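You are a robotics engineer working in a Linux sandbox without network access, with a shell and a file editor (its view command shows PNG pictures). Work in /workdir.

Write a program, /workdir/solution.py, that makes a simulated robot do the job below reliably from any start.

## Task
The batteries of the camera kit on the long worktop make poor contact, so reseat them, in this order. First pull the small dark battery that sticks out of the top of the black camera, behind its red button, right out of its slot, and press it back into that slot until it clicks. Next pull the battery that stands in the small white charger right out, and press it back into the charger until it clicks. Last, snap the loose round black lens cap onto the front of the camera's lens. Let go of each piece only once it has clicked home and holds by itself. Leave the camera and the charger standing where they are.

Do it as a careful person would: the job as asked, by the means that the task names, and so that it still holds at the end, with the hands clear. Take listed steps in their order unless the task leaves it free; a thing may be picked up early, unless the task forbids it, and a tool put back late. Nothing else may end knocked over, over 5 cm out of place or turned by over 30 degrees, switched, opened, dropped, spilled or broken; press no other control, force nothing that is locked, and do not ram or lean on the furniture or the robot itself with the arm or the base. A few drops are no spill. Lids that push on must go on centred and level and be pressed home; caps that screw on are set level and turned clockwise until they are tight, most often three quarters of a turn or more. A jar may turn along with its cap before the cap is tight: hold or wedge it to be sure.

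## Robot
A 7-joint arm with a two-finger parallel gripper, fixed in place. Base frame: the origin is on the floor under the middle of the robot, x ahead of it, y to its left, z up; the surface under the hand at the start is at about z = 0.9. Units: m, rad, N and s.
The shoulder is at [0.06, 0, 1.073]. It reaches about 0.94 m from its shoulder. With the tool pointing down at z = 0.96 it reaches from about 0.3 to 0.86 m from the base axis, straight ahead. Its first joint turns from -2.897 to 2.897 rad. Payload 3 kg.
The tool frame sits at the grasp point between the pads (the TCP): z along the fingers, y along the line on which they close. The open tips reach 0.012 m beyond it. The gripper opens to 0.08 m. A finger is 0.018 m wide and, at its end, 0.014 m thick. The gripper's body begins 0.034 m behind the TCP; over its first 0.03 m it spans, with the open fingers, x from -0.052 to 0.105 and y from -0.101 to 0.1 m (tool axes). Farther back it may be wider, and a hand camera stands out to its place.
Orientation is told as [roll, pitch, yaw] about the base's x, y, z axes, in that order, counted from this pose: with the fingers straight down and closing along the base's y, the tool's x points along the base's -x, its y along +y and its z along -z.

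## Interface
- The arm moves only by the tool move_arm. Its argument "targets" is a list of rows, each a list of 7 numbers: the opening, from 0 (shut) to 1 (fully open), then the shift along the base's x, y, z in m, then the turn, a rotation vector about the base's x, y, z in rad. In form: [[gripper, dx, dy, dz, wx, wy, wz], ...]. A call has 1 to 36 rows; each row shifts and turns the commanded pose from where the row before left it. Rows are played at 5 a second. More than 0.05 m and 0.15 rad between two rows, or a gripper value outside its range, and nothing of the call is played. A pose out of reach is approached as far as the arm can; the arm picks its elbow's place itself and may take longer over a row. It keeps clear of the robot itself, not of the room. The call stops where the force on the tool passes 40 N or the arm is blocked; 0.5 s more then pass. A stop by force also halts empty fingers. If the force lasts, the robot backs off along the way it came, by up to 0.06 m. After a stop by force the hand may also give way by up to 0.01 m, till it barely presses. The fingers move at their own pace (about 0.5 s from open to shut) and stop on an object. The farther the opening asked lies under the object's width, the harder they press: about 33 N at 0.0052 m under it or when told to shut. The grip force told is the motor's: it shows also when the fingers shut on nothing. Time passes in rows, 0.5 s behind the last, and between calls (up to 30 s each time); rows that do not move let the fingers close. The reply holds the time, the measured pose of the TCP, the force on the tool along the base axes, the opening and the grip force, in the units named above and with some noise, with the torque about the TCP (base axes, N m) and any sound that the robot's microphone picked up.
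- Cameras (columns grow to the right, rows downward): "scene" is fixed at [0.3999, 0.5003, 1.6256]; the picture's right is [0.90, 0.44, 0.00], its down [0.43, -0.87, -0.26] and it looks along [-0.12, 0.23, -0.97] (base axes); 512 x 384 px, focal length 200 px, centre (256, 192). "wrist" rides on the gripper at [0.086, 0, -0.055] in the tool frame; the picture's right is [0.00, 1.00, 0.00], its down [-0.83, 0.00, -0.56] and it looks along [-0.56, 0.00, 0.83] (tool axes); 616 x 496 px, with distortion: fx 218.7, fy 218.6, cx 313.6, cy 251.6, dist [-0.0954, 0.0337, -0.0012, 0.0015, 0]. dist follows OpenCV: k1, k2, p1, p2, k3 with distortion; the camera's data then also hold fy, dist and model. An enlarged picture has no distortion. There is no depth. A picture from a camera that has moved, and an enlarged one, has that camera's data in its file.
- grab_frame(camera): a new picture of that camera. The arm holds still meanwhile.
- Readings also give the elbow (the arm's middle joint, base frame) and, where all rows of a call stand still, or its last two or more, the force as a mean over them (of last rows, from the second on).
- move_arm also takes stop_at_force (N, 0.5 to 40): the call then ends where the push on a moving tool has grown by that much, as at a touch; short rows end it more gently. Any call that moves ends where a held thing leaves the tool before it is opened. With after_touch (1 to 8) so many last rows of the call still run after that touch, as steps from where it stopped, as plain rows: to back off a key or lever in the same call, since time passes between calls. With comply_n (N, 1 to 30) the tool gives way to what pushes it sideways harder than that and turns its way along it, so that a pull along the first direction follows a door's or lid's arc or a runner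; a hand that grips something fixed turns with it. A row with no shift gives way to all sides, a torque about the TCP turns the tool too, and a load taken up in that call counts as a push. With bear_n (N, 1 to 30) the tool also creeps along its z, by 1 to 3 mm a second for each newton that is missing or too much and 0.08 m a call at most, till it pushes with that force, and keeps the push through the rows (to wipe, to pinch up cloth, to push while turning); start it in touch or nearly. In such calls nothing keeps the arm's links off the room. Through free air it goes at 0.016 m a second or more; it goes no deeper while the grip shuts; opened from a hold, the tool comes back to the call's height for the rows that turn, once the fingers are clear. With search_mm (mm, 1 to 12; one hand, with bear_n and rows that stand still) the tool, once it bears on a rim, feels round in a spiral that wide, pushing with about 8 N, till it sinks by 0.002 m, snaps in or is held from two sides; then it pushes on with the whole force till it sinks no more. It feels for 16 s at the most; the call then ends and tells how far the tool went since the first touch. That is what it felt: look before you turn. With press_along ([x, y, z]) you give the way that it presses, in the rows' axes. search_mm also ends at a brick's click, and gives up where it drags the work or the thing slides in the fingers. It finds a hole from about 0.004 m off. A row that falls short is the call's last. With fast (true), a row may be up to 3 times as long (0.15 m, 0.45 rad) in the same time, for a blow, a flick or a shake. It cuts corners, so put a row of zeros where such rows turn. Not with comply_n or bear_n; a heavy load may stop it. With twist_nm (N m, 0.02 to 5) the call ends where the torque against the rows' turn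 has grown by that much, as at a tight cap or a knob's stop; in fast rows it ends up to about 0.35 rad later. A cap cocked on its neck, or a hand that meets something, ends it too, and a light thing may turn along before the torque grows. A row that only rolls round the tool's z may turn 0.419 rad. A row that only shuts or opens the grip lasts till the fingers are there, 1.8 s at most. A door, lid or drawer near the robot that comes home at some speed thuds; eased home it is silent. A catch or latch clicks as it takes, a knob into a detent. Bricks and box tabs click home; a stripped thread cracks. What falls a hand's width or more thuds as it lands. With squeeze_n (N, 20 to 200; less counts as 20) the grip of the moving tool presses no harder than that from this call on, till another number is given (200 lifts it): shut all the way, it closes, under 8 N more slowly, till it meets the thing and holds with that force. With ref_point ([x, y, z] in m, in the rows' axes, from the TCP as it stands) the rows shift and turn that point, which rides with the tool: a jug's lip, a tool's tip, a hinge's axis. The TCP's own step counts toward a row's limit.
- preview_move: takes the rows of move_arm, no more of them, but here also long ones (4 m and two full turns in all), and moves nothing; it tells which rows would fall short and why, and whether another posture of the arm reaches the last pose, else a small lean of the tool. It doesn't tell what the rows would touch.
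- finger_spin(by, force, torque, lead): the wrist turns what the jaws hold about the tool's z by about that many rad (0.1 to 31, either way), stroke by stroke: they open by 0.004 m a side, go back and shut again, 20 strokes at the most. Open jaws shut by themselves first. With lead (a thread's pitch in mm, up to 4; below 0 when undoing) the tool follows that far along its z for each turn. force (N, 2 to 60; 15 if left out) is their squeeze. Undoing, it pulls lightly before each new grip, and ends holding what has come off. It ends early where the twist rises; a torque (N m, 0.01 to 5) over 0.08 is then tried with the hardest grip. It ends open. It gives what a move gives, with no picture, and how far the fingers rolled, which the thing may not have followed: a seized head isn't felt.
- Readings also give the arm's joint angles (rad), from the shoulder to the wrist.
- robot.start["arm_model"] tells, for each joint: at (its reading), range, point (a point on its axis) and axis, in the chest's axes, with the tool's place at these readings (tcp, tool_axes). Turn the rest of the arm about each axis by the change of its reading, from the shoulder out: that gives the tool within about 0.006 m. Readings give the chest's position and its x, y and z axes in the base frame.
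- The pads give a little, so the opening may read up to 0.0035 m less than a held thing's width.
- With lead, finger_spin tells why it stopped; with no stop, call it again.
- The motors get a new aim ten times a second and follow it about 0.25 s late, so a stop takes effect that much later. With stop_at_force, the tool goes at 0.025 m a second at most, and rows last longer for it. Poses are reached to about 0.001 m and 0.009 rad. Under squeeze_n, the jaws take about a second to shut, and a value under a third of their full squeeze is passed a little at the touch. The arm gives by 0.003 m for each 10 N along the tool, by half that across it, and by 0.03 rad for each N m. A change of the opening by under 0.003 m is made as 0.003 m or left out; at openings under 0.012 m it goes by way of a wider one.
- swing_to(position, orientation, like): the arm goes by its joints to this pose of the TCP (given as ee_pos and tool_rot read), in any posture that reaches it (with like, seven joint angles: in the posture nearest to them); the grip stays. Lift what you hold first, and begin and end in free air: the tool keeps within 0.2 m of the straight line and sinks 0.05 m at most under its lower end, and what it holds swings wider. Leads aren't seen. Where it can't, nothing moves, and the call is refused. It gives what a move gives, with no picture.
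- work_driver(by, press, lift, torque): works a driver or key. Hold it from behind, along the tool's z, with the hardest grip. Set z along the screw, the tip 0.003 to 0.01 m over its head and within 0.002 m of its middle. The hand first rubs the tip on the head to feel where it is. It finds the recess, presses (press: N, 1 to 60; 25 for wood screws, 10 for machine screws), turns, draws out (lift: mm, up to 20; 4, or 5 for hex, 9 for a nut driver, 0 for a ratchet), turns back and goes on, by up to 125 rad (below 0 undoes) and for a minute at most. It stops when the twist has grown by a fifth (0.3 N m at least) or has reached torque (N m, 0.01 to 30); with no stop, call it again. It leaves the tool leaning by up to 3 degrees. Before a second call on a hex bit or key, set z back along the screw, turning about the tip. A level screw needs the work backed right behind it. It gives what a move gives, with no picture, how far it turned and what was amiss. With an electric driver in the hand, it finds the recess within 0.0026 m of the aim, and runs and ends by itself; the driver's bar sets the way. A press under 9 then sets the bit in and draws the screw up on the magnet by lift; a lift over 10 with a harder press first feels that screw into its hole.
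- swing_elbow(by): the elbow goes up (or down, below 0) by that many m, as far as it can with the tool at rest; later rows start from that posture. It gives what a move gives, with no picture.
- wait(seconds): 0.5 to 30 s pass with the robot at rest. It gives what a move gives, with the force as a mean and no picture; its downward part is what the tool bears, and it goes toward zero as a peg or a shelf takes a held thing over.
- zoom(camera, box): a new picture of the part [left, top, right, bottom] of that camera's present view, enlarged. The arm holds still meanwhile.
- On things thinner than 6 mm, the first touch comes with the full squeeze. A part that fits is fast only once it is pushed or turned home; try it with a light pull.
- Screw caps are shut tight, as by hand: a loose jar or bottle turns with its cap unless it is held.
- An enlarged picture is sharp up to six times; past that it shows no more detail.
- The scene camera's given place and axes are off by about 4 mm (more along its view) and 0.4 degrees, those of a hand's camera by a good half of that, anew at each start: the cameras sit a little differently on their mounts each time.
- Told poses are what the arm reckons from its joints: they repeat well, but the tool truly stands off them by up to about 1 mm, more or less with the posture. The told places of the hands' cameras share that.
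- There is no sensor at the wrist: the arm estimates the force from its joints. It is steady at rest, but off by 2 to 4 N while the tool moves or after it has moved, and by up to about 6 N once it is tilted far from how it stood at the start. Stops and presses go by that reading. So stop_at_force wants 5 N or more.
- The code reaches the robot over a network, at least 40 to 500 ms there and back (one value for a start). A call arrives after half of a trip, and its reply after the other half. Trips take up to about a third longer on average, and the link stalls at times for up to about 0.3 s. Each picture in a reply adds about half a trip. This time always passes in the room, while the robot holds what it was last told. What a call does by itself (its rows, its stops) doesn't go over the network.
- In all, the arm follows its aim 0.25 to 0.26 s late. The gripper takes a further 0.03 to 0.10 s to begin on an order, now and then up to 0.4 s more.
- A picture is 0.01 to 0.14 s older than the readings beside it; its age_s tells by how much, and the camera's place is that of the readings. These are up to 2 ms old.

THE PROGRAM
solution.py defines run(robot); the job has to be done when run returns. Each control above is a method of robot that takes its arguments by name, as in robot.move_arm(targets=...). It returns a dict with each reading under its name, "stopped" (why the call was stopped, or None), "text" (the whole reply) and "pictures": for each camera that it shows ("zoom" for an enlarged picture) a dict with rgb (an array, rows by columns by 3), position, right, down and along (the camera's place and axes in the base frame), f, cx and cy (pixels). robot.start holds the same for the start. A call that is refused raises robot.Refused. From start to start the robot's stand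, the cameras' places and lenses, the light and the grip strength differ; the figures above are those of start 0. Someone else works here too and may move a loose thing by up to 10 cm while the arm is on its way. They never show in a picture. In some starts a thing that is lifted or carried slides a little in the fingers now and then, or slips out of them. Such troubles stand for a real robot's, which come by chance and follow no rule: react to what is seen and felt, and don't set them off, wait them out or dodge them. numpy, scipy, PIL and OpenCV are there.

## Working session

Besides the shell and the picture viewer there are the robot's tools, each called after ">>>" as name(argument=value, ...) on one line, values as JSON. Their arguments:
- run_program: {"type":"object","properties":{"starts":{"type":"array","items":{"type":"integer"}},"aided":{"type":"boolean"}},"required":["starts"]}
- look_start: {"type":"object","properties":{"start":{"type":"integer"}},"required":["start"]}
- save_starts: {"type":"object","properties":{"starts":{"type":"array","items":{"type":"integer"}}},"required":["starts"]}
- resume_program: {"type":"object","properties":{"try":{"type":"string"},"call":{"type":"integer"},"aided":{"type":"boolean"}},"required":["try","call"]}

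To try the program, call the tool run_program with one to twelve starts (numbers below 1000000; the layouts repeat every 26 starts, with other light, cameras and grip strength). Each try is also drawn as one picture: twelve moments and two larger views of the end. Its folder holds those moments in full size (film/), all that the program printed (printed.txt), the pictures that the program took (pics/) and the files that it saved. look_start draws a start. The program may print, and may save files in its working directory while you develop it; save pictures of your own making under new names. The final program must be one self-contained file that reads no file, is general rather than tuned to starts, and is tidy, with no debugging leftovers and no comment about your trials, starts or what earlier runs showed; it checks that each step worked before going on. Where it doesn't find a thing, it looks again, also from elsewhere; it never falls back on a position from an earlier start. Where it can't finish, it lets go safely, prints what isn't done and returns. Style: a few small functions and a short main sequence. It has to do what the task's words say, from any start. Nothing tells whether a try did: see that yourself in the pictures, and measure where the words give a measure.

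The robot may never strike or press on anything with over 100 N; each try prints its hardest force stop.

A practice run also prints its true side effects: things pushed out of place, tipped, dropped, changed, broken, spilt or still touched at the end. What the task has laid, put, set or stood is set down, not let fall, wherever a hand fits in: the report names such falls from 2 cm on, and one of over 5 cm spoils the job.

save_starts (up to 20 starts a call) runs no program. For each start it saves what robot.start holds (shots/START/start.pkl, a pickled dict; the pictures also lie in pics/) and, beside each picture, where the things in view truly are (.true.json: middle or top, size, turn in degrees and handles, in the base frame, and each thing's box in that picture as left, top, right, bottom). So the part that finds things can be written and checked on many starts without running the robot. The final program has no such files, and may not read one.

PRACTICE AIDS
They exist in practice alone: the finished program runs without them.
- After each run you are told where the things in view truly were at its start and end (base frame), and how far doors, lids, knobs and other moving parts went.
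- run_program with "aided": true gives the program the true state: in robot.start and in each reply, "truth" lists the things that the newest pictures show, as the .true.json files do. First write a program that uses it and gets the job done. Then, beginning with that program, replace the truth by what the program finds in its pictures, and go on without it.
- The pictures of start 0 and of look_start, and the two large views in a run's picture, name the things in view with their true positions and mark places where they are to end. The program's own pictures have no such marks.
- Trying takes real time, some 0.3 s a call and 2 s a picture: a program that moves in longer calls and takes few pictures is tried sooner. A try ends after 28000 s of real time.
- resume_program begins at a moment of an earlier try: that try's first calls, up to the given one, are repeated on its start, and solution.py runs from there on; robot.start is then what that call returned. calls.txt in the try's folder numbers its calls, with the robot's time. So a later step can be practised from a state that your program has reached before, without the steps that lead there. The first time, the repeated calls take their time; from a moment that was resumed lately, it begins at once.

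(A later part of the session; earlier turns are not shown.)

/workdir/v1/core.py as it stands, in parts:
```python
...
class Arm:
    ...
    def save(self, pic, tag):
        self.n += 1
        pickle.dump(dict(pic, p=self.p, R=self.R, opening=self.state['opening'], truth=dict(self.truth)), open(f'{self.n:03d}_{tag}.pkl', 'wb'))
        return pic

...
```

>>> run_program(starts=[99,100,101,102,103,104,105,106,107,108,109,110], aided=false)

```text
start 99: the program ran to its end; ended at 145 s after 98 calls; force stops 0; side effects: none; picture: runs/096_start99/film.png
truly, at the start (base frame, m): camera middle [0.31, 0.676, 0.948], turned 0.0 degrees; battery charger middle [0.1, 0.726, 0.921], turned 0.0 degrees; lens focus ring middle [0.312, 0.632, 0.937], turned to 0.0 degrees (shut 0.0, open 90.0)
truly, at the end (base frame, m): camera middle [0.309, 0.678, 0.948], turned 1.0 degrees; battery charger middle [0.099, 0.726, 0.921], turned 0.0 degrees; lens focus ring middle [0.312, 0.634, 0.937], turned to 0.7 degrees (shut 0.0, open 90.0); lens cap middle [0.312, 0.612, 0.937], turned 1.0 degrees; shutter button middle [0.257, 0.649, 0.973], slid to -0.0 (shut 0.0, open 0.002); camera power button middle [0.257, 0.672, 0.973], slid to -0.0 (shut 0.0, open 0.002); mode dial middle [0.352, 0.69, 0.978], turned to 0.0 degrees (shut 0.0, open 200.0); camera battery middle [0.259, 0.7, 0.963], turned 1.0 degrees; spare battery middle [0.099, 0.733, 0.948], turned 0.0 degrees; top drawer middle [0.368, 0.528, 0.769], slid to 0.0 (shut 0.0, open 0.475); teaspoon middle [0.58, 0.61, 0.907], turned 10.0 degrees; battery charger cord middle [0.118, 0.9, 0.935]; second drawer middle [0.368, 0.528, 0.628], slid to 0.0 (shut 0.0, open 0.475)
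truly, parts that move: lens focus ring turns from 0 (shut) to 90 (open) degrees: 0 at the start, 0 to 0.8 on the way, 0.7 at the end; shutter button slides from 0 (shut) to 2 (open) mm: -0 at the start, -0 to -0 on the way, -0 at the end; mode dial turns from 0 (shut) to 200 (open) degrees: 0 at the start, 0 to 0 on the way, 0 at the end; top drawer slides from 0 (shut) to 475 (open) mm: 0 at the start, 0 to 0 on the way, 0 at the end; camera power button slides from 0 (shut) to 2 (open) mm: -0 at the start, -0 to -0 on the way, -0 at the end; second drawer slides from 0 (shut) to 475 (open) mm: 0 at the start, 0 to 0 on the way, 0 at the end; kettle lid turns from 0 (shut) to 82 (open) degrees: -0 at the start, -0 to -0 on the way, -0 at the end; kettle switch turns from 0 (shut) to 14 (open) degrees: 0 at the start, 0 to 0 on the way, 0 at the end

start 100: the program ran to its end; ended at 166 s after 122 calls; force stops 0; side effects: none; picture: runs/096_start100/film.png
truly, at the start (base frame, m): camera middle [0.31, 0.676, 0.948], turned 0.0 degrees; battery charger middle [0.1, 0.726, 0.921], turned 0.0 degrees; lens focus ring middle [0.312, 0.632, 0.937], turned to 0.0 degrees (shut 0.0, open 90.0); shutter button middle [0.258, 0.649, 0.973], slid to -0.0 (shut 0.0, open 0.002); spare battery middle [0.1, 0.732, 0.947], turned 0.0 degrees; camera battery middle [0.261, 0.699, 0.962], turned 0.0 degrees; mode dial middle [0.354, 0.687, 0.978], turned to 0.0 degrees (shut 0.0, open 200.0)
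truly, at the end (base frame, m): camera middle [0.311, 0.68, 0.948], turned 0.0 degrees; battery charger middle [0.1, 0.726, 0.921], turned 0.0 degrees; lens focus ring middle [0.313, 0.636, 0.937], turned to 0.8 degrees (shut 0.0, open 90.0); lens cap middle [0.313, 0.614, 0.937], turned 0.0 degrees; shutter button middle [0.259, 0.653, 0.973], slid to -0.0 (shut 0.0, open 0.002); camera power button middle [0.259, 0.676, 0.973], slid to -0.0 (shut 0.0, open 0.002); mode dial middle [0.355, 0.69, 0.978], turned to 0.0 degrees (shut 0.0, open 200.0); camera battery middle [0.262, 0.704, 0.963], turned 1.0 degrees; spare battery middle [0.1, 0.733, 0.948], turned 0.0 degrees; teaspoon middle [0.58, 0.61, 0.907], turned 10.0 degrees; battery charger cord middle [0.119, 0.9, 0.935]
truly, parts that move: lens focus ring turns from 0 (shut) to 90 (open) degrees: 0 at the start, 0 to 0.9 on the way, 0.8 at the end; shutter button slides from 0 (shut) to 2 (open) mm: -0 at the start, -0 to -0 on the way, -0 at the end; mode dial turns from 0 (shut) to 200 (open) degrees: 0 at the start, 0 to 0 on the way, 0 at the end; camera power button slides from 0 (shut) to 2 (open) mm: -0 at the start, -0 to -0 on the way, -0 at the end; kettle lid turns from 0 (shut) to 82 (open) degrees: -0 at the start, -0 to -0 on the way, -0 at the end; kettle switch turns from 0 (shut) to 14 (open) degrees: 0 at the start, 0 to 0 on the way, 0 at the end

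start 101: the program ran to its end; ended at 141 s after 116 calls; force stops 0; side effects: none; picture: runs/096_start101/film.png
truly, at the start (base frame, m): camera middle [0.31, 0.676, 0.948], turned 0.0 degrees; battery charger middle [0.1, 0.726, 0.921], turned 0.0 degrees; lens focus ring middle [0.312, 0.632, 0.937], turned to 0.0 degrees (shut 0.0, open 90.0)
truly, at the end (base frame, m): camera middle [0.31, 0.68, 0.948], turned 0.0 degrees; battery charger middle [0.098, 0.725, 0.921], turned 0.0 degrees; lens focus ring middle [0.312, 0.636, 0.937], turned to 1.0 degrees (shut 0.0, open 90.0); lens cap middle [0.312, 0.614, 0.937], turned 0.0 degrees; shutter button middle [0.258, 0.653, 0.973], slid to -0.0 (shut 0.0, open 0.002); camera power button middle [0.258, 0.676, 0.973], slid to -0.0 (shut 0.0, open 0.002); mode dial middle [0.353, 0.691, 0.978], turned to 0.0 degrees (shut 0.0, open 200.0); camera battery middle [0.261, 0.703, 0.963], turned 0.0 degrees; spare battery middle [0.098, 0.731, 0.948], turned 0.0 degrees; top drawer middle [0.368, 0.528, 0.769], slid to 0.0 (shut 0.0, open 0.475); teaspoon middle [0.58, 0.61, 0.907], turned 10.0 degrees; battery charger cord middle [0.118, 0.899, 0.935]; second drawer middle [0.368, 0.528, 0.628], slid to 0.0 (shut 0.0, open 0.475)
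truly, parts that move: lens focus ring turns from 0 (shut) to 90 (open) degrees: 0 at the start, 0 to 1 on the way, 1 at the end; shutter button slides from 0 (shut) to 2 (open) mm: -0 at the start, -0 to -0 on the way, -0 at the end; camera power button slides from 0 (shut) to 2 (open) mm: -0 at the start, -0 to -0 on the way, -0 at the end; mode dial turns from 0 (shut) to 200 (open) degrees: 0 at the start, 0 to 0 on the way, 0 at the end; top drawer slides from 0 (shut) to 475 (open) mm: 0 at the start, 0 to 0 on the way, 0 at the end; second drawer slides from 0 (shut) to 475 (open) mm: 0 at the start, 0 to 0 on the way, 0 at the end; kettle lid turns from 0 (shut) to 82 (open) degrees: -0 at the start, -0 to -0 on the way, -0 at the end; third drawer slides from 0 (shut) to 475 (open) mm: 0 at the start, 0 to 0 on the way, 0 at the end

start 102: the program ran to its end; ended at 128 s after 101 calls; force stops 0; side effects: none; picture: runs/096_start102/film.png
truly, at the start (base frame, m): camera middle [0.31, 0.676, 0.948], turned 0.0 degrees; battery charger middle [0.1, 0.726, 0.921], turned 0.0 degrees; lens focus ring middle [0.312, 0.632, 0.937], turned to 0.0 degrees (shut 0.0, open 90.0)
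truly, at the end (base frame, m): camera middle [0.309, 0.679, 0.948], turned 2.0 degrees; battery charger middle [0.1, 0.727, 0.921], turned 0.0 degrees; lens focus ring middle [0.312, 0.635, 0.937], turned to 1.1 degrees (shut 0.0, open 90.0); lens cap middle [0.313, 0.613, 0.937], turned 2.0 degrees; shutter button middle [0.258, 0.65, 0.973], slid to -0.0 (shut 0.0, open 0.002); camera power button middle [0.257, 0.673, 0.973], slid to -0.0 (shut 0.0, open 0.002); mode dial middle [0.353, 0.691, 0.978], turned to 0.0 degrees (shut 0.0, open 200.0); camera battery middle [0.259, 0.701, 0.963], turned 1.0 degrees; spare battery middle [0.1, 0.733, 0.948], turned 0.0 degrees; top drawer middle [0.368, 0.528, 0.769], slid to 0.0 (shut 0.0, open 0.475); teaspoon middle [0.58, 0.61, 0.907], turned 10.0 degrees; battery charger cord middle [0.119, 0.9, 0.935]; second drawer middle [0.368, 0.528, 0.628], slid to 0.0 (shut 0.0, open 0.475)
truly, parts that move: lens focus ring turns from 0 (shut) to 90 (open) degrees: 0 at the start, 0 to 1.2 on the way, 1.1 at the end; shutter button slides from 0 (shut) to 2 (open) mm: -0 at the start, -0 to -0 on the way, -0 at the end; camera power button slides from 0 (shut) to 2 (open) mm: -0 at the start, -0 to -0 on the way, -0 at the end; mode dial turns from 0 (shut) to 200 (open) degrees: 0 at the start, 0 to 0 on the way, 0 at the end; top drawer slides from 0 (shut) to 475 (open) mm: 0 at the start, 0 to 0 on the way, 0 at the end; second drawer slides from 0 (shut) to 475 (open) mm: 0 at the start, 0 to 0 on the way, 0 at the end; kettle lid turns from 0 (shut) to 82 (open) degrees: -0 at the start, -0 to -0 on the way, -0 at the end; kettle switch turns from 0 (shut) to 14 (open) degrees: 0 at the start, 0 to 0 on the way, 0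 at the end

start 103: the program ran to its end; ended at 165 s after 100 calls; force stops 0; side effects: none; picture: runs/096_start103/film.png
truly, at the start (base frame, m): camera middle [0.31, 0.676, 0.948], turned 0.0 degrees; battery charger middle [0.1, 0.726, 0.921], turned 0.0 degrees; lens focus ring middle [0.312, 0.632, 0.937], turned to 0.0 degrees (shut 0.0, open 90.0); shutter button middle [0.258, 0.649, 0.973], slid to -0.0 (shut 0.0, open 0.002); camera power button middle [0.258, 0.672, 0.973], slid to -0.0 (shut 0.0, open 0.002); mode dial middle [0.354, 0.687, 0.978], turned to 0.0 degrees (shut 0.0, open 200.0); camera battery middle [0.261, 0.699, 0.962], turned 0.0 degrees; lens cap middle [0.5, 0.5, 0.905], turned 0.0 degrees; spare battery middle [0.1, 0.732, 0.947], turned 0.0 degrees
truly, at the end (base frame, m): camera middle [0.311, 0.676, 0.948], turned 0.0 degrees; battery charger middle [0.1, 0.726, 0.921], turned 0.0 degrees; lens focus ring middle [0.313, 0.632, 0.937], turned to 0.7 degrees (shut 0.0, open 90.0); lens cap middle [0.313, 0.61, 0.937], turned 0.0 degrees; shutter button middle [0.259, 0.648, 0.973], slid to -0.0 (shut 0.0, open 0.002); camera power button middle [0.259, 0.671, 0.973], slid to -0.0 (shut 0.0, open 0.002); mode dial middle [0.354, 0.687, 0.978], turned to 0.0 degrees (shut 0.0, open 200.0); camera battery middle [0.261, 0.699, 0.963], turned 0.0 degrees; spare battery middle [0.1, 0.733, 0.948], turned 0.0 degrees; top drawer middle [0.368, 0.528, 0.769], slid to 0.0 (shut 0.0, open 0.475); teaspoon middle [0.58, 0.61, 0.907], turned 10.0 degrees; battery charger cord middle [0.119, 0.9, 0.935]; second drawer middle [0.368, 0.528, 0.628], slid to 0.0 (shut 0.0, open 0.475)
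truly, parts that move: lens focus ring turns from 0 (shut) to 90 (open) degrees: 0 at the start, 0 to 0.7 on the way, 0.7 at the end; shutter button slides from 0 (shut) to 2 (open) mm: -0 at the start, -0 to -0 on the way, -0 at the end; camera power button slides from 0 (shut) to 2 (open) mm: -0 at the start, -0 to -0 on the way, -0 at the end; mode dial turns from 0 (shut) to 200 (open) degrees: 0 at the start, 0 to 0 on the way, 0 at the end; top drawer slides from 0 (shut) to 475 (open) mm: 0 at the start, 0 to 0 on the way, 0 at the end; second drawer slides from 0 (shut) to 475 (open) mm: 0 at the start, 0 to 0 on the way, 0 at the end; kettle lid turns from 0 (shut) to 82 (open) degrees: -0 at the start, -0 to -0 on the way, -0 at the end; kettle switch turns from 0 (shut) to 14 (open) degrees: 0 at the start, 0 to 0 on the way, 0 at the end

start 104: the program ran to its end; ended at 177 s after 136 calls; force stops 0; side effects: none; picture: runs/096_start104/film.png
truly, at the start (base frame, m): camera middle [0.36, 0.626, 0.948], turned 0.0 degrees; battery charger middle [0.15, 0.676, 0.921], turned 0.0 degrees; lens focus ring middle [0.362, 0.582, 0.937], turned to 0.0 degrees (shut 0.0, open 90.0); lens cap middle [0.55, 0.45, 0.905], turned 0.0 degrees
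truly, at the end (base frame, m): camera middle [0.357, 0.63, 0.948], turned 2.0 degrees; battery charger middle [0.149, 0.676, 0.921], turned 0.0 degrees; lens focus ring middle [0.36, 0.586, 0.937], turned to 0.9 degrees (shut 0.0, open 90.0); lens cap middle [0.36, 0.564, 0.937], turned -178.0 degrees; shutter button middle [0.305, 0.602, 0.973], slid to -0.0 (shut 0.0, open 0.002); camera power button middle [0.305, 0.625, 0.973], slid to -0.0 (shut 0.0, open 0.002); mode dial middle [0.4, 0.642, 0.978], turned to 0.0 degrees (shut 0.0, open 200.0); camera battery middle [0.307, 0.653, 0.963], turned 2.0 degrees; spare battery middle [0.149, 0.682, 0.948], turned 0.0 degrees; top drawer middle [0.418, 0.478, 0.769], slid to 0.0 (shut 0.0, open 0.475); teaspoon middle [0.63, 0.56, 0.907], turned 10.0 degrees; battery charger cord middle [0.168, 0.85, 0.935]
truly, parts that move: lens focus ring turns from 0 (shut) to 90 (open) degrees: 0 at the start, 0 to 1 on the way, 0.9 at the end; shutter button slides from 0 (shut) to 2 (open) mm: -0 at the start, -0 to -0 on the way, -0 at the end; camera power button slides from 0 (shut) to 2 (open) mm: -0 at the start, -0 to -0 on the way, -0 at the end; mode dial turns from 0 (shut) to 200 (open) degrees: 0 at the start, 0 to 0 on the way, 0 at the end; top drawer slides from 0 (shut) to 475 (open) mm: 0 at the start, 0 to 0 on the way, 0 at the end; second drawer slides from 0 (shut) to 475 (open) mm: 0 at the start, 0 to 0 on the way, 0 at the end; kettle lid turns from 0 (shut) to 82 (open) degrees: -0 at the start, -0 to -0 on the way, -0 at the end; kettle switch turns from 0 (shut) to 14 (open) degrees: 0 at the start, 0 to 0 on the way, 0 at the end

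start 105: the program ran to its end; ended at 126 s after 103 calls; force stops 0; side effects: none; picture: runs/096_start105/film.png
truly, at the start (base frame, m): camera middle [0.676, -0.36, 0.948], turned -90.0 degrees; battery charger middle [0.726, -0.15, 0.921], turned -90.0 degrees; lens focus ring middle [0.632, -0.362, 0.937], turned to 0.0 degrees (shut 0.0, open 90.0); spare battery middle [0.732, -0.15, 0.947], turned -90.0 degrees; tea towel middle [0.74, 0.152, 0.903], its own corners [[0.573, 0.266, 0.901], [0.575, 0.261, 0.903], [0.582, 0.262, 0.904], [0.586, 0.262, 0.906]], 27% lying open; shutter button middle [0.649, -0.308, 0.973], slid to -0.0 (shut 0.0, open 0.002)
truly, at the end (base frame, m): camera middle [0.679, -0.361, 0.948], turned -88.0 degrees; battery charger middle [0.726, -0.15, 0.921], turned -90.0 degrees; lens focus ring middle [0.636, -0.364, 0.937], turned to 0.1 degrees (shut 0.0, open 90.0); lens cap middle [0.614, -0.365, 0.937], turned -88.0 degrees; shutter button middle [0.651, -0.31, 0.973], slid to -0.0 (shut 0.0, open 0.002); camera power button middle [0.674, -0.309, 0.973], slid to -0.0 (shut 0.0, open 0.002); mode dial middle [0.692, -0.404, 0.978], turned to 0.0 degrees (shut 0.0, open 200.0); camera battery middle [0.702, -0.311, 0.963], turned -88.0 degrees; spare battery middle [0.732, -0.15, 0.948], turned -90.0 degrees; top drawer middle [0.528, -0.418, 0.769], slid to 0.0 (shut 0.0, open 0.475); teaspoon middle [0.61, -0.63, 0.907], turned -80.0 degrees; battery charger cord middle [0.9, -0.169, 0.935]; second drawer middle [0.528, -0.418, 0.628], slid to 0.0 (shut 0.0, open 0.475)
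truly, parts that move: lens focus ring turns from 0 (shut) to 90 (open) degrees: 0 at the start, 0 to 0.2 on the way, 0.1 at the end; shutter button slides from 0 (shut) to 2 (open) mm: -0 at the start, -0 to -0 on the way, -0 at the end; mode dial turns from 0 (shut) to 200 (open) degrees: 0 at the start, 0 to 0 on the way, 0 at the end; top drawer slides from 0 (shut) to 475 (open) mm: 0 at the start, 0 to 0 on the way, 0 at the end; camera power button slides from 0 (shut) to 2 (open) mm: -0 at the start, -0 to -0 on the way, -0 at the end; second drawer slides from 0 (shut) to 475 (open) mm: 0 at the start, 0 to 0 on the way, 0 at the end; kettle lid turns from 0 (shut) to 82 (open) degrees: -0 at the start, -0 to -0 on the way, -0 at the end; kettle switch turns from 0 (shut) to 14 (open) degrees: 0 at the start, 0 to 0 on the way, 0 at the end

start 106: the program ran to its end; ended at 127 s after 100 calls; force stops 0; side effects: none; picture: runs/096_start106/film.png
truly, at the start (base frame, m): camera middle [0.31, 0.726, 0.948], turned 0.0 degrees; battery charger middle [0.1, 0.776, 0.921], turned 0.0 degrees; lens focus ring middle [0.312, 0.682, 0.937], turned to 0.0 degrees (shut 0.0, open 90.0); lens cap middle [0.5, 0.55, 0.905], turned 0.0 degrees
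truly, at the end (base frame, m): camera middle [0.309, 0.728, 0.948], turned 0.0 degrees; battery charger middle [0.098, 0.776, 0.921], turned 0.0 degrees; lens focus ring middle [0.311, 0.684, 0.937], turned to 1.1 degrees (shut 0.0, open 90.0); lens cap middle [0.311, 0.662, 0.937], turned 0.0 degrees; shutter button middle [0.257, 0.701, 0.973], slid to -0.0 (shut 0.0, open 0.002); camera power button middle [0.257, 0.724, 0.973], slid to -0.0 (shut 0.0, open 0.002); mode dial middle [0.353, 0.739, 0.978], turned to 0.0 degrees (shut 0.0, open 200.0); camera battery middle [0.26, 0.752, 0.963], turned 0.0 degrees; spare battery middle [0.098, 0.783, 0.948], turned 0.0 degrees; top drawer middle [0.368, 0.578, 0.769], slid to 0.0 (shut 0.0, open 0.475); teaspoon middle [0.58, 0.66, 0.907], turned 10.0 degrees; battery charger cord middle [0.118, 0.95, 0.935]; second drawer middle [0.368, 0.578, 0.628], slid to 0.0 (shut 0.0, open 0.475)
truly, parts that move: lens focus ring turns from 0 (shut) to 90 (open) degrees: 0 at the start, 0 to 1.1 on the way, 1.1 at the end; shutter button slides from 0 (shut) to 2 (open) mm: -0 at the start, -0 to -0 on the way, -0 at the end; camera power button slides from 0 (shut) to 2 (open) mm: -0 at the start, -0 to -0 on the way, -0 at the end; mode dial turns from 0 (shut) to 200 (open) degrees: 0 at the start, 0 to 0 on the way, 0 at the end; top drawer slides from 0 (shut) to 475 (open) mm: 0 at the start, 0 to 0 on the way, 0 at the end; second drawer slides from 0 (shut) to 475 (open) mm: 0 at the start, 0 to 0 on the way, 0 at the end; kettle lid turns from 0 (shut) to 82 (open) degrees: -0 at the start, -0 to -0 on the way, -0 at the end; third drawer slides from 0 (shut) to 475 (open) mm: 0 at the start, 0 to 0 on the way,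 0 at the end

start 107: the program ran to its end; ended at 119 s after 98 calls; force stops 0; side effects: none; picture: runs/096_start107/film.png
truly, at the start (base frame, m): camera middle [0.31, 0.676, 0.948], turned 0.0 degrees; battery charger middle [0.1, 0.726, 0.921], turned 0.0 degrees; lens focus ring middle [0.312, 0.632, 0.937], turned to 0.0 degrees (shut 0.0, open 90.0); lens cap middle [0.5, 0.5, 0.905], turned 0.0 degrees
truly, at the end (base frame, m): camera middle [0.31, 0.678, 0.948], turned 0.0 degrees; battery charger middle [0.1, 0.727, 0.921], turned 0.0 degrees; lens focus ring middle [0.312, 0.634, 0.937], turned to 0.9 degrees (shut 0.0, open 90.0); lens cap middle [0.312, 0.612, 0.937], turned 0.0 degrees; shutter button middle [0.258, 0.651, 0.973], slid to -0.0 (shut 0.0, open 0.002); camera power button middle [0.258, 0.674, 0.973], slid to -0.0 (shut 0.0, open 0.002); mode dial middle [0.354, 0.689, 0.978], turned to 0.0 degrees (shut 0.0, open 200.0); camera battery middle [0.261, 0.702, 0.963], turned 0.0 degrees; spare battery middle [0.1, 0.733, 0.948], turned 0.0 degrees; top drawer middle [0.368, 0.528, 0.769], slid to 0.0 (shut 0.0, open 0.475); teaspoon middle [0.58, 0.61, 0.907], turned 10.0 degrees; battery charger cord middle [0.118, 0.9, 0.935]; second drawer middle [0.368, 0.528, 0.628], slid to 0.0 (shut 0.0, open 0.475)
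truly, parts that move: lens focus ring turns from 0 (shut) to 90 (open) degrees: 0 at the start, 0 to 1 on the way, 0.9 at the end; shutter button slides from 0 (shut) to 2 (open) mm: -0 at the start, -0 to -0 on the way, -0 at the end; camera power button slides from 0 (shut) to 2 (open) mm: -0 at the start, -0 to -0 on the way, -0 at the end; mode dial turns from 0 (shut) to 200 (open) degrees: 0 at the start, 0 to 0 on the way, 0 at the end; top drawer slides from 0 (shut) to 475 (open) mm: 0 at the start, 0 to 0 on the way, 0 at the end; second drawer slides from 0 (shut) to 475 (open) mm: 0 at the start, 0 to 0 on the way, 0 at the end; kettle lid turns from 0 (shut) to 82 (open) degrees: -0 at the start, -0 to -0 on the way, -0 at the end; kettle switch turns from 0 (shut) to 14 (open) degrees: 0 at the start, 0 to 0 on the way, 0 at the end

start 108: the program ran to its end; ended at 134 s after 101 calls; force stops 0; side effects: none; picture: runs/096_start108/film.png
truly, at the start (base frame, m): camera middle [0.36, 0.626, 0.948], turned 0.0 degrees; battery charger middle [0.15, 0.676, 0.921], turned 0.0 degrees; lens focus ring middle [0.362, 0.582, 0.937], turned to 0.0 degrees (shut 0.0, open 90.0)
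truly, at the end (base frame, m): camera middle [0.36, 0.629, 0.948], turned 2.0 degrees; battery charger middle [0.15, 0.675, 0.921], turned 1.0 degrees; lens focus ring middle [0.363, 0.585, 0.937], turned to 0.5 degrees (shut 0.0, open 90.0); lens cap middle [0.364, 0.563, 0.937], turned 2.0 degrees; shutter button middle [0.309, 0.6, 0.973], slid to -0.0 (shut 0.0, open 0.002); camera power button middle [0.308, 0.623, 0.973], slid to -0.0 (shut 0.0, open 0.002); mode dial middle [0.403, 0.642, 0.978], turned to 0.0 degrees (shut 0.0, open 200.0); camera battery middle [0.31, 0.652, 0.963], turned 2.0 degrees; spare battery middle [0.15, 0.682, 0.948], turned 1.0 degrees; top drawer middle [0.418, 0.478, 0.769], slid to 0.0 (shut 0.0, open 0.475); teaspoon middle [0.63, 0.56, 0.907], turned 10.0 degrees; battery charger cord middle [0.168, 0.849, 0.935]; second drawer middle [0.418, 0.478, 0.628], slid to 0.0 (shut 0.0, open 0.475)
truly, parts that move: lens focus ring turns from 0 (shut) to 90 (open) degrees: 0 at the start, 0 to 0.6 on the way, 0.5 at the end; shutter button slides from 0 (shut) to 2 (open) mm: -0 at the start, -0 to -0 on the way, -0 at the end; mode dial turns from 0 (shut) to 200 (open) degrees: 0 at the start, 0 to 0 on the way, 0 at the end; top drawer slides from 0 (shut) to 475 (open) mm: 0 at the start, 0 to 0 on the way, 0 at the end; camera power button slides from 0 (shut) to 2 (open) mm: -0 at the start, -0 to -0 on the way, -0 at the end; second drawer slides from 0 (shut) to 475 (open) mm: 0 at the start, 0 to 0 on the way, 0 at the end; kettle lid turns from 0 (shut) to 82 (open) degrees: -0 at the start, -0 to -0 on the way, -0 at the end; kettle switch turns from 0 (shut) to 14 (open) degrees: 0 at the start, 0 to 0 on the way,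 0 at the end

start 109: the program ran to its end; ended at 122 s after 100 calls; force stops 0; side effects: none; picture: runs/096_start109/film.png
truly, at the start (base frame, m): camera middle [0.676, -0.36, 0.948], turned -90.0 degrees; battery charger middle [0.726, -0.15, 0.921], turned -90.0 degrees; lens focus ring middle [0.632, -0.362, 0.937], turned to 0.0 degrees (shut 0.0, open 90.0); lens cap middle [0.5, -0.55, 0.905], turned -90.0 degrees; mode dial middle [0.687, -0.404, 0.978], turned to 0.0 degrees (shut 0.0, open 200.0); camera battery middle [0.699, -0.311, 0.962], turned -90.0 degrees
truly, at the end (base frame, m): camera middle [0.679, -0.362, 0.948], turned -89.0 degrees; battery charger middle [0.726, -0.15, 0.921], turned -90.0 degrees; lens focus ring middle [0.635, -0.365, 0.937], turned to 0.7 degrees (shut 0.0, open 90.0); lens cap middle [0.613, -0.366, 0.937], turned -89.0 degrees; shutter button middle [0.651, -0.311, 0.973], slid to -0.0 (shut 0.0, open 0.002); camera power button middle [0.674, -0.31, 0.973], slid to -0.0 (shut 0.0, open 0.002); mode dial middle [0.691, -0.406, 0.978], turned to 0.0 degrees (shut 0.0, open 200.0); camera battery middle [0.701, -0.313, 0.963], turned -89.0 degrees; spare battery middle [0.732, -0.15, 0.948], turned -90.0 degrees; top drawer middle [0.528, -0.418, 0.769], slid to 0.0 (shut 0.0, open 0.475); teaspoon middle [0.61, -0.63, 0.907], turned -80.0 degrees; battery charger cord middle [0.9, -0.169, 0.935]; second drawer middle [0.528, -0.418, 0.628], slid to 0.0 (shut 0.0, open 0.475)
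truly, parts that move: lens focus ring turns from 0 (shut) to 90 (open) degrees: 0 at the start, 0 to 0.9 on the way, 0.7 at the end; mode dial turns from 0 (shut) to 200 (open) degrees: 0 at the start, 0 to 0 on the way, 0 at the end; top drawer slides from 0 (shut) to 475 (open) mm: 0 at the start, 0 to 0 on the way, 0 at the end; shutter button slides from 0 (shut) to 2 (open) mm: -0 at the start, -0 to -0 on the way, -0 at the end; camera power button slides from 0 (shut) to 2 (open) mm: -0 at the start, -0 to -0 on the way, -0 at the end; second drawer slides from 0 (shut) to 475 (open) mm: 0 at the start, 0 to 0 on the way, 0 at the end; kettle lid turns from 0 (shut) to 82 (open) degrees: -0 at the start, -0 to -0 on the way, -0 at the end; kettle switch turns from 0 (shut) to 14 (open) degrees: 0 at the start, 0 to 0 on the way, 0 at the end

start 110: the program ran to its end; ended at 176 s after 112 calls; force stops 0; side effects: none; picture: runs/096_start110/film.png
truly, at the start (base frame, m): camera middle [0.31, 0.726, 0.948], turned 0.0 degrees; battery charger middle [0.1, 0.776, 0.921], turned 0.0 degrees; lens focus ring middle [0.312, 0.682, 0.937], turned to 0.0 degrees (shut 0.0, open 90.0)
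truly, at the end (base frame, m): camera middle [0.31, 0.728, 0.948], turned 1.0 degrees; battery charger middle [0.1, 0.777, 0.921], turned 0.0 degrees; lens focus ring middle [0.313, 0.684, 0.937], turned to 0.6 degrees (shut 0.0, open 90.0); lens cap middle [0.314, 0.662, 0.937], turned 1.0 degrees; shutter button middle [0.259, 0.7, 0.973], slid to -0.0 (shut 0.0, open 0.002); camera power button middle [0.259, 0.723, 0.973], slid to -0.0 (shut 0.0, open 0.002); mode dial middle [0.354, 0.74, 0.978], turned to 0.0 degrees (shut 0.0, open 200.0); camera battery middle [0.261, 0.75, 0.963], turned 1.0 degrees; spare battery middle [0.1, 0.783, 0.948], turned 0.0 degrees; top drawer middle [0.368, 0.578, 0.769], slid to 0.0 (shut 0.0, open 0.475); teaspoon middle [0.58, 0.66, 0.907], turned 10.0 degrees; battery charger cord middle [0.119, 0.95, 0.935]; second drawer middle [0.368, 0.578, 0.628], slid to 0.0 (shut 0.0, open 0.475)
truly, parts that move: lens focus ring turns from 0 (shut) to 90 (open) degrees: 0 at the start, 0 to 0.7 on the way, 0.6 at the end; shutter button slides from 0 (shut) to 2 (open) mm: -0 at the start, -0 to -0 on the way, -0 at the end; camera power button slides from 0 (shut) to 2 (open) mm: -0 at the start, -0 to -0 on the way, -0 at the end; mode dial turns from 0 (shut) to 200 (open) degrees: 0 at the start, 0 to 0 on the way, 0 at the end; top drawer slides from 0 (shut) to 475 (open) mm: 0 at the start, 0 to 0 on the way, 0 at the end; second drawer slides from 0 (shut) to 475 (open) mm: 0 at the start, 0 to 0 on the way, 0 at the end; kettle lid turns from 0 (shut) to 82 (open) degrees: -0 at the start, -0 to -0 on the way, -0 at the end; kettle switch turns from 0 (shut) to 14 (open) degrees: 0 at the start, 0 to 0 on the way, 0 at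 the end
```

```bash
cd /workdir/runs; for d in 096_start{99,100,101,102,103,104,105,106,107,108,109,110}; do echo "== $d printed: [$(cat $d/printed.txt | head -3)]"; done; ls 096_start104; head -30 096_start104/calls.txt | cut -c1-220
```

```text
== 096_start99 printed: []
== 096_start100 printed: []
== 096_start101 printed: []
== 096_start102 printed: []
== 096_start103 printed: []
== 096_start104 printed: []
== 096_start105 printed: []
== 096_start106 printed: []
== 096_start107 printed: []
== 096_start108 printed: []
== 096_start109 printed: []
== 096_start110 printed: []
calls.txt
film
film.png
pics
printed.txt
solution.py
1 0.1 s grab_frame
2 0.2 s preview_move
3 2.0 s move_arm
4 2.1 s grab_frame
5 4.7 s move_arm
6 4.8 s zoom
7 6.4 s move_arm
8 6.5 s zoom
9 10.8 s move_arm
10 10.8 s zoom
11 13.4 s move_arm
12 13.5 s zoom
13 15.1 s move_arm
14 15.2 s zoom
15 16.0 s move_arm
16 16.8 s move_arm
17 21.0 s move_arm
18 22.4 s move_arm
19 22.5 s zoom
20 23.8 s move_arm
21 23.9 s zoom
22 25.6 s move_arm
23 26.6 s move_arm
24 27.4 s move_arm
25 33.0 s move_arm
26 34.2 s move_arm
27 35.0 s move_arm
28 35.8 s move_arm
29 36.6 s move_arm
30 37.4 s move_arm
```

View /workdir/runs/096_start104/film.png

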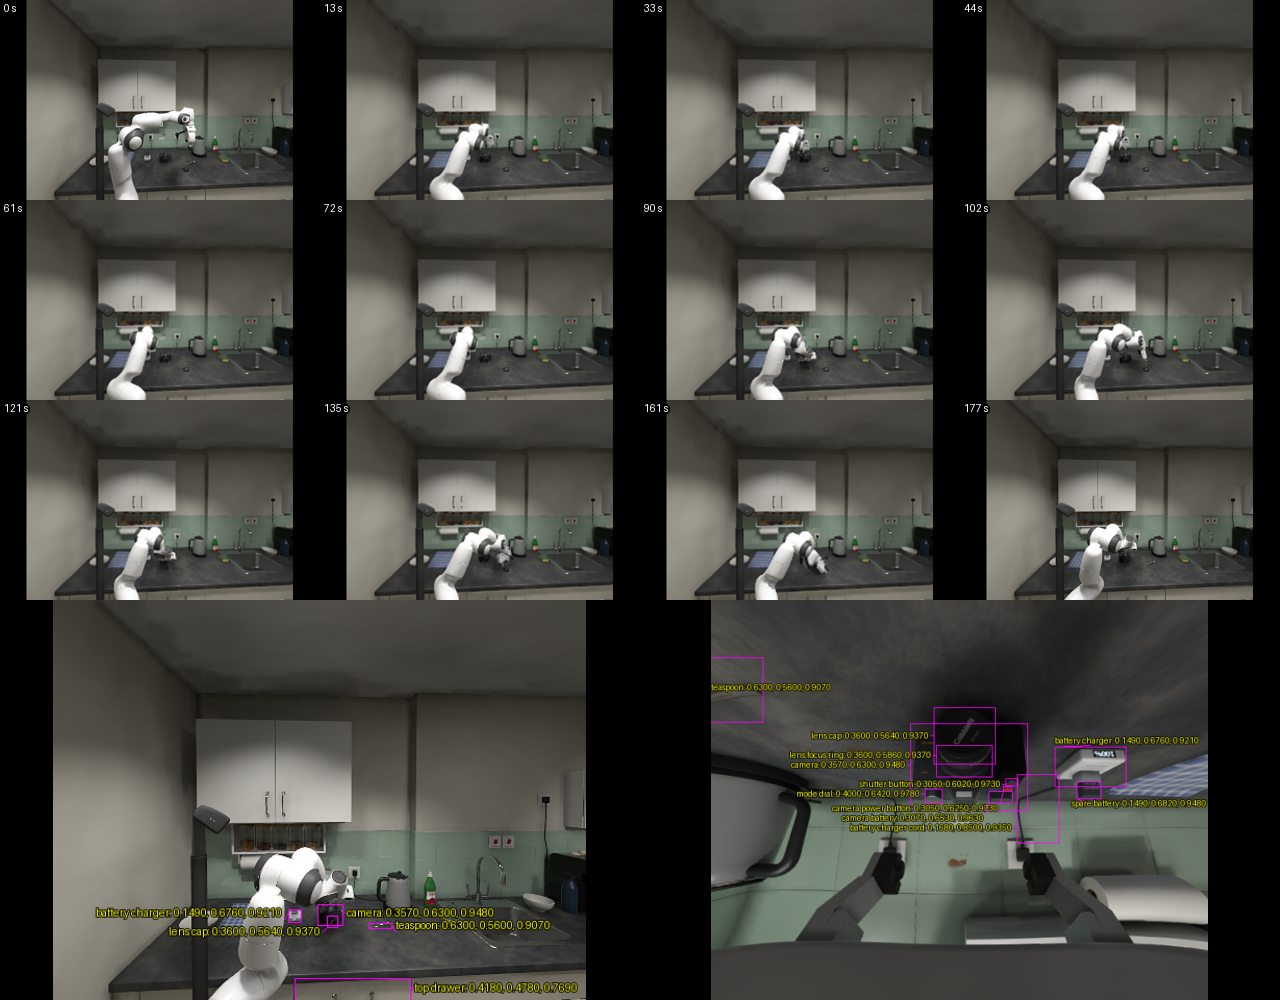

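```bash
cd /workdir/runs; for s in 99 100 101 104 110; do echo "== $s"; ls 096_start$s/pics/*.png | xargs -n1 basename | tr '\n' ' '; echo; done
python - <<'E'
from PIL import Image, ImageDraw
import glob,os
for s in (100,101,104,110):
    fs=[f for f in sorted(glob.glob(f'/workdir/runs/096_start{s}/pics/*.png')) if 'zoom' in f or 'wrist' in f]
    print(s,len(fs))
E
sed -n 30,140p 096_start104/calls.txt | tr '\n' ';' | sed 's/ s move_arm//g'
```

```text
== 99
000_scene.png 000_wrist.png 001_wrist.png 004_wrist.png 007_zoom.png 009_zoom.png 012_zoom.png 014_zoom.png 016_zoom.png 023_zoom.png 029_zoom.png 049_wrist.png 052_zoom.png 054_zoom.png 063_zoom.png 065_zoom.png 087_zoom.png 098_zoom.png 100_wrist.png 103_zoom.png 115_zoom.png 119_zoom.png 
== 100
000_scene.png 000_wrist.png 001_wrist.png 004_wrist.png 007_zoom.png 009_zoom.png 012_zoom.png 014_zoom.png 016_zoom.png 025_zoom.png 031_zoom.png 037_zoom.png 042_zoom.png 043_zoom.png 051_zoom.png 053_zoom.png 074_wrist.png 077_zoom.png 079_zoom.png 088_zoom.png 094_zoom.png 113_zoom.png 124_zoom.png 126_wrist.png 129_zoom.png 141_zoom.png 145_zoom.png 
== 101
000_scene.png 000_wrist.png 001_wrist.png 008_wrist.png 011_zoom.png 013_zoom.png 016_zoom.png 018_zoom.png 020_zoom.png 027_zoom.png 032_zoom.png 052_wrist.png 054_zoom.png 056_zoom.png 065_zoom.png 073_zoom.png 079_zoom.png 105_zoom.png 116_zoom.png 119_wrist.png 121_zoom.png 133_zoom.png 137_zoom.png 
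== 104
000_scene.png 000_wrist.png 001_wrist.png 004_wrist.png 006_zoom.png 009_zoom.png 011_zoom.png 014_zoom.png 016_zoom.png 022_zoom.png 024_zoom.png 044_wrist.png 046_zoom.png 049_zoom.png 057_zoom.png 063_zoom.png 083_zoom.png 094_zoom.png 096_wrist.png 099_zoom.png 111_zoom.png 130_zoom.png 140_zoom.png 143_wrist.png 145_zoom.png 157_zoom.png 161_zoom.png 
== 110
000_scene.png 000_wrist.png 001_wrist.png 008_wrist.png 011_wrist.png 014_zoom.png 016_zoom.png 019_zoom.png 021_zoom.png 024_zoom.png 030_zoom.png 036_zoom.png 042_zoom.png 064_wrist.png 066_zoom.png 069_zoom.png 078_zoom.png 084_zoom.png 104_zoom.png 115_zoom.png 117_wrist.png 120_zoom.png 132_zoom.png 136_zoom.png 
100 26
101 22
104 26
110 23
30 37.4;31 38.2;32 39.4;33 41.0;34 42.4;35 43.7;36 45.5;37 45.6 s grab_frame;38 48.0;39 48.1 s zoom;40 49.2;41 49.3 s zoom;42 50.2;43 51.0;44 54.0;45 55.4;46 57.3;47 58.7;48 58.8 s zoom;49 59.8;50 60.8;51 61.8;52 63.1;53 63.2 s zoom;54 64.9;55 66.1;56 66.9;57 70.7;58 71.9;59 72.7;60 73.5;61 74.3;62 75.1;63 76.3;64 78.1;65 79.5;66 80.8;67 82.6;68 84.6;69 84.7 s zoom;70 86.1;71 86.9;72 88.7;73 90.1;74 91.9;75 93.3;76 94.5;77 96.1;78 96.2 s zoom;79 98.3;80 98.4 s grab_frame;81 101.6;82 101.7 s zoom;83 103.4;84 104.4;85 106.5;86 107.7;87 108.9;88 110.7;89 114.5;90 115.7;91 116.7;92 116.7 s zoom;93 117.6;94 118.4;95 119.2;96 120.0;97 120.8;98 122.2;99 123.4;100 126.0;101 128.2;102 129.2;103 131.3;104 132.5;105 133.7;106 135.5;107 138.4;108 138.5 s zoom;109 139.9;110 140.7;111 142.5;112 143.9;113 146.2;114 147.6;115 148.8;116 150.4;117 150.5 s zoom;118 152.7;119 152.8 s grab_frame;120 156.1;121 156.2 s zoom;122 157.9;123 158.9;124 161.0;125 162.7;126 163.9;127 165.8;128 169.6;129 170.6;130 171.6;131 171.7 s zoom;132 172.6;133 174.0;134 175.2;135 175.3 s zoom;136 176.8;
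```

```bash
cd /workdir/runs; python - <<'E'
from PIL import Image, ImageDraw
rows=[(100,['016','025','031','037','042','043','051','053']),(101,['054','056','065','073','079','105']),(110,['021','024','030','036','042']),(104,['094','099','111','130','140','145','157','161'])]
W,H=240,193
im=Image.new('RGB',(W*8,H*4))
for r,(s,ns) in enumerate(rows):
    for c,n in enumerate(ns):
        t=Image.open(f'096_start{s}/pics/{n}_zoom.png').convert('RGB').resize((W,H)).point(lambda v:int(255*(v/255)**0.65))
        ImageDraw.Draw(t).text((3,3),f'{s}:{n}',fill='yellow')
        im.paste(t,(c*W,r*H))
im.save('/workdir/m.png')
E
for s in 100 101 110; do echo == $s; sed -n 14,100p 096_start$s/calls.txt | tr '\n' ';' | sed 's/ s move_arm//g'; echo; done
```

```text
== 100
14 17.4 s zoom;15 18.4;16 19.3;17 23.4;18 24.6;19 26.0;20 26.9;21 27.1 s zoom;22 28.1;23 29.0;24 33.4;25 34.7;26 34.9 s zoom;27 36.1;28 37.2;29 38.3;30 39.7;31 40.0 s zoom;32 41.4;33 42.7;34 43.6;35 44.5;36 44.7 s zoom;37 45.0 s zoom;38 46.0;39 46.9;40 51.1;41 52.0;42 53.5;43 53.8 s zoom;44 54.8;45 55.0 s zoom;46 56.8;47 57.9;48 58.8;49 64.8;50 66.0;51 66.9;52 67.8;53 68.7;54 69.6;55 70.5;56 71.4;57 72.9;58 74.6;59 76.2;60 77.1;61 79.7;62 79.9 s grab_frame;63 83.3;64 83.5 s zoom;65 85.5;66 85.7 s zoom;67 86.7;68 87.6;69 90.7;70 92.0;71 94.2;72 95.7;73 95.9 s zoom;74 97.1;75 98.2;76 99.3;77 100.8;78 101.0 s zoom;79 102.8;80 104.1;81 105.0;82 108.8;83 110.1;84 111.0;85 111.9;86 112.8;87 113.8;88 115.1;89 116.6;90 118.1;91 119.5;92 121.4;93 123.6;94 123.7 s zoom;95 125.3;96 126.3;97 127.9;98 129.4;99 132.1;100 133.6;
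== 101
14 22.0;15 22.0 s zoom;16 23.0;17 23.1 s zoom;18 23.9;19 24.7;20 28.9;21 30.1;22 30.1 s zoom;23 31.2;24 32.1;25 33.2;26 34.5;27 34.5 s zoom;28 36.1;29 37.1;30 37.9;31 43.5;32 44.6;33 45.4;34 46.3;35 47.1;36 47.9;37 48.6;38 49.8;39 51.0;40 52.3;41 53.6;42 55.4;43 55.5 s grab_frame;44 57.9;45 57.9 s zoom;46 59.0;47 59.0 s zoom;48 59.9;49 60.6;50 63.6;51 65.0;52 66.5;53 67.7;54 67.8 s zoom;55 68.8;56 69.7;57 70.7;58 71.7;59 72.7;60 73.6;61 73.7 s zoom;62 75.3;63 76.5;64 77.2;65 80.0;66 80.1 s zoom;67 80.9;68 81.8;69 82.6;70 85.6;71 86.8;72 87.5;73 88.3;74 89.1;75 89.8;76 90.6;77 91.4;78 92.1;79 92.9;80 93.7;81 94.5;82 96.4;83 98.7;84 100.0;85 100.8;86 102.6;87 104.5;88 104.6 s zoom;89 106.0;90 106.9;91 108.5;92 109.8;93 111.6;94 113.0;95 114.2;96 115.7;97 115.8 s zoom;98 117.8;99 117.9 s grab_frame;100 121.4;
== 110
14 25.9;15 26.4 s zoom;16 29.2;17 29.6 s zoom;18 31.1;19 31.4 s zoom;20 32.6;21 33.7;22 38.2;23 39.7;24 40.0 s zoom;25 41.4;26 42.8;27 44.1;28 45.2;29 45.6 s zoom;30 47.7;31 49.0;32 50.2;33 53.1;34 53.5 s zoom;35 54.7;36 55.8;37 56.9;38 61.8;39 63.4;40 64.5;41 65.5;42 66.6;43 67.6;44 68.9;45 69.9;46 71.6;47 73.3;48 75.0;49 76.5;50 78.6;51 79.0 s grab_frame;52 81.8;53 82.2 s zoom;54 84.1;55 84.5 s zoom;56 85.7;57 86.8;58 90.0;59 91.7;60 93.8;61 95.5;62 95.8 s zoom;63 97.3;64 98.5;65 100.0;66 101.1;67 101.4 s zoom;68 103.7;69 105.2;70 106.3;71 110.6;72 112.0;73 113.2;74 114.2;75 115.3;76 116.4;77 117.5;78 119.0;79 120.6;80 122.4;81 124.0;82 126.0;83 128.3;84 128.7 s zoom;85 130.5;86 131.6;87 133.5;88 135.1;89 137.2;90 138.8;91 140.3;92 142.1;93 142.5 s zoom;94 144.9;95 145.2 s grab_frame;96 150.2;97 150.6 s zoom;98 153.1;99 154.3;100 156.8;
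```

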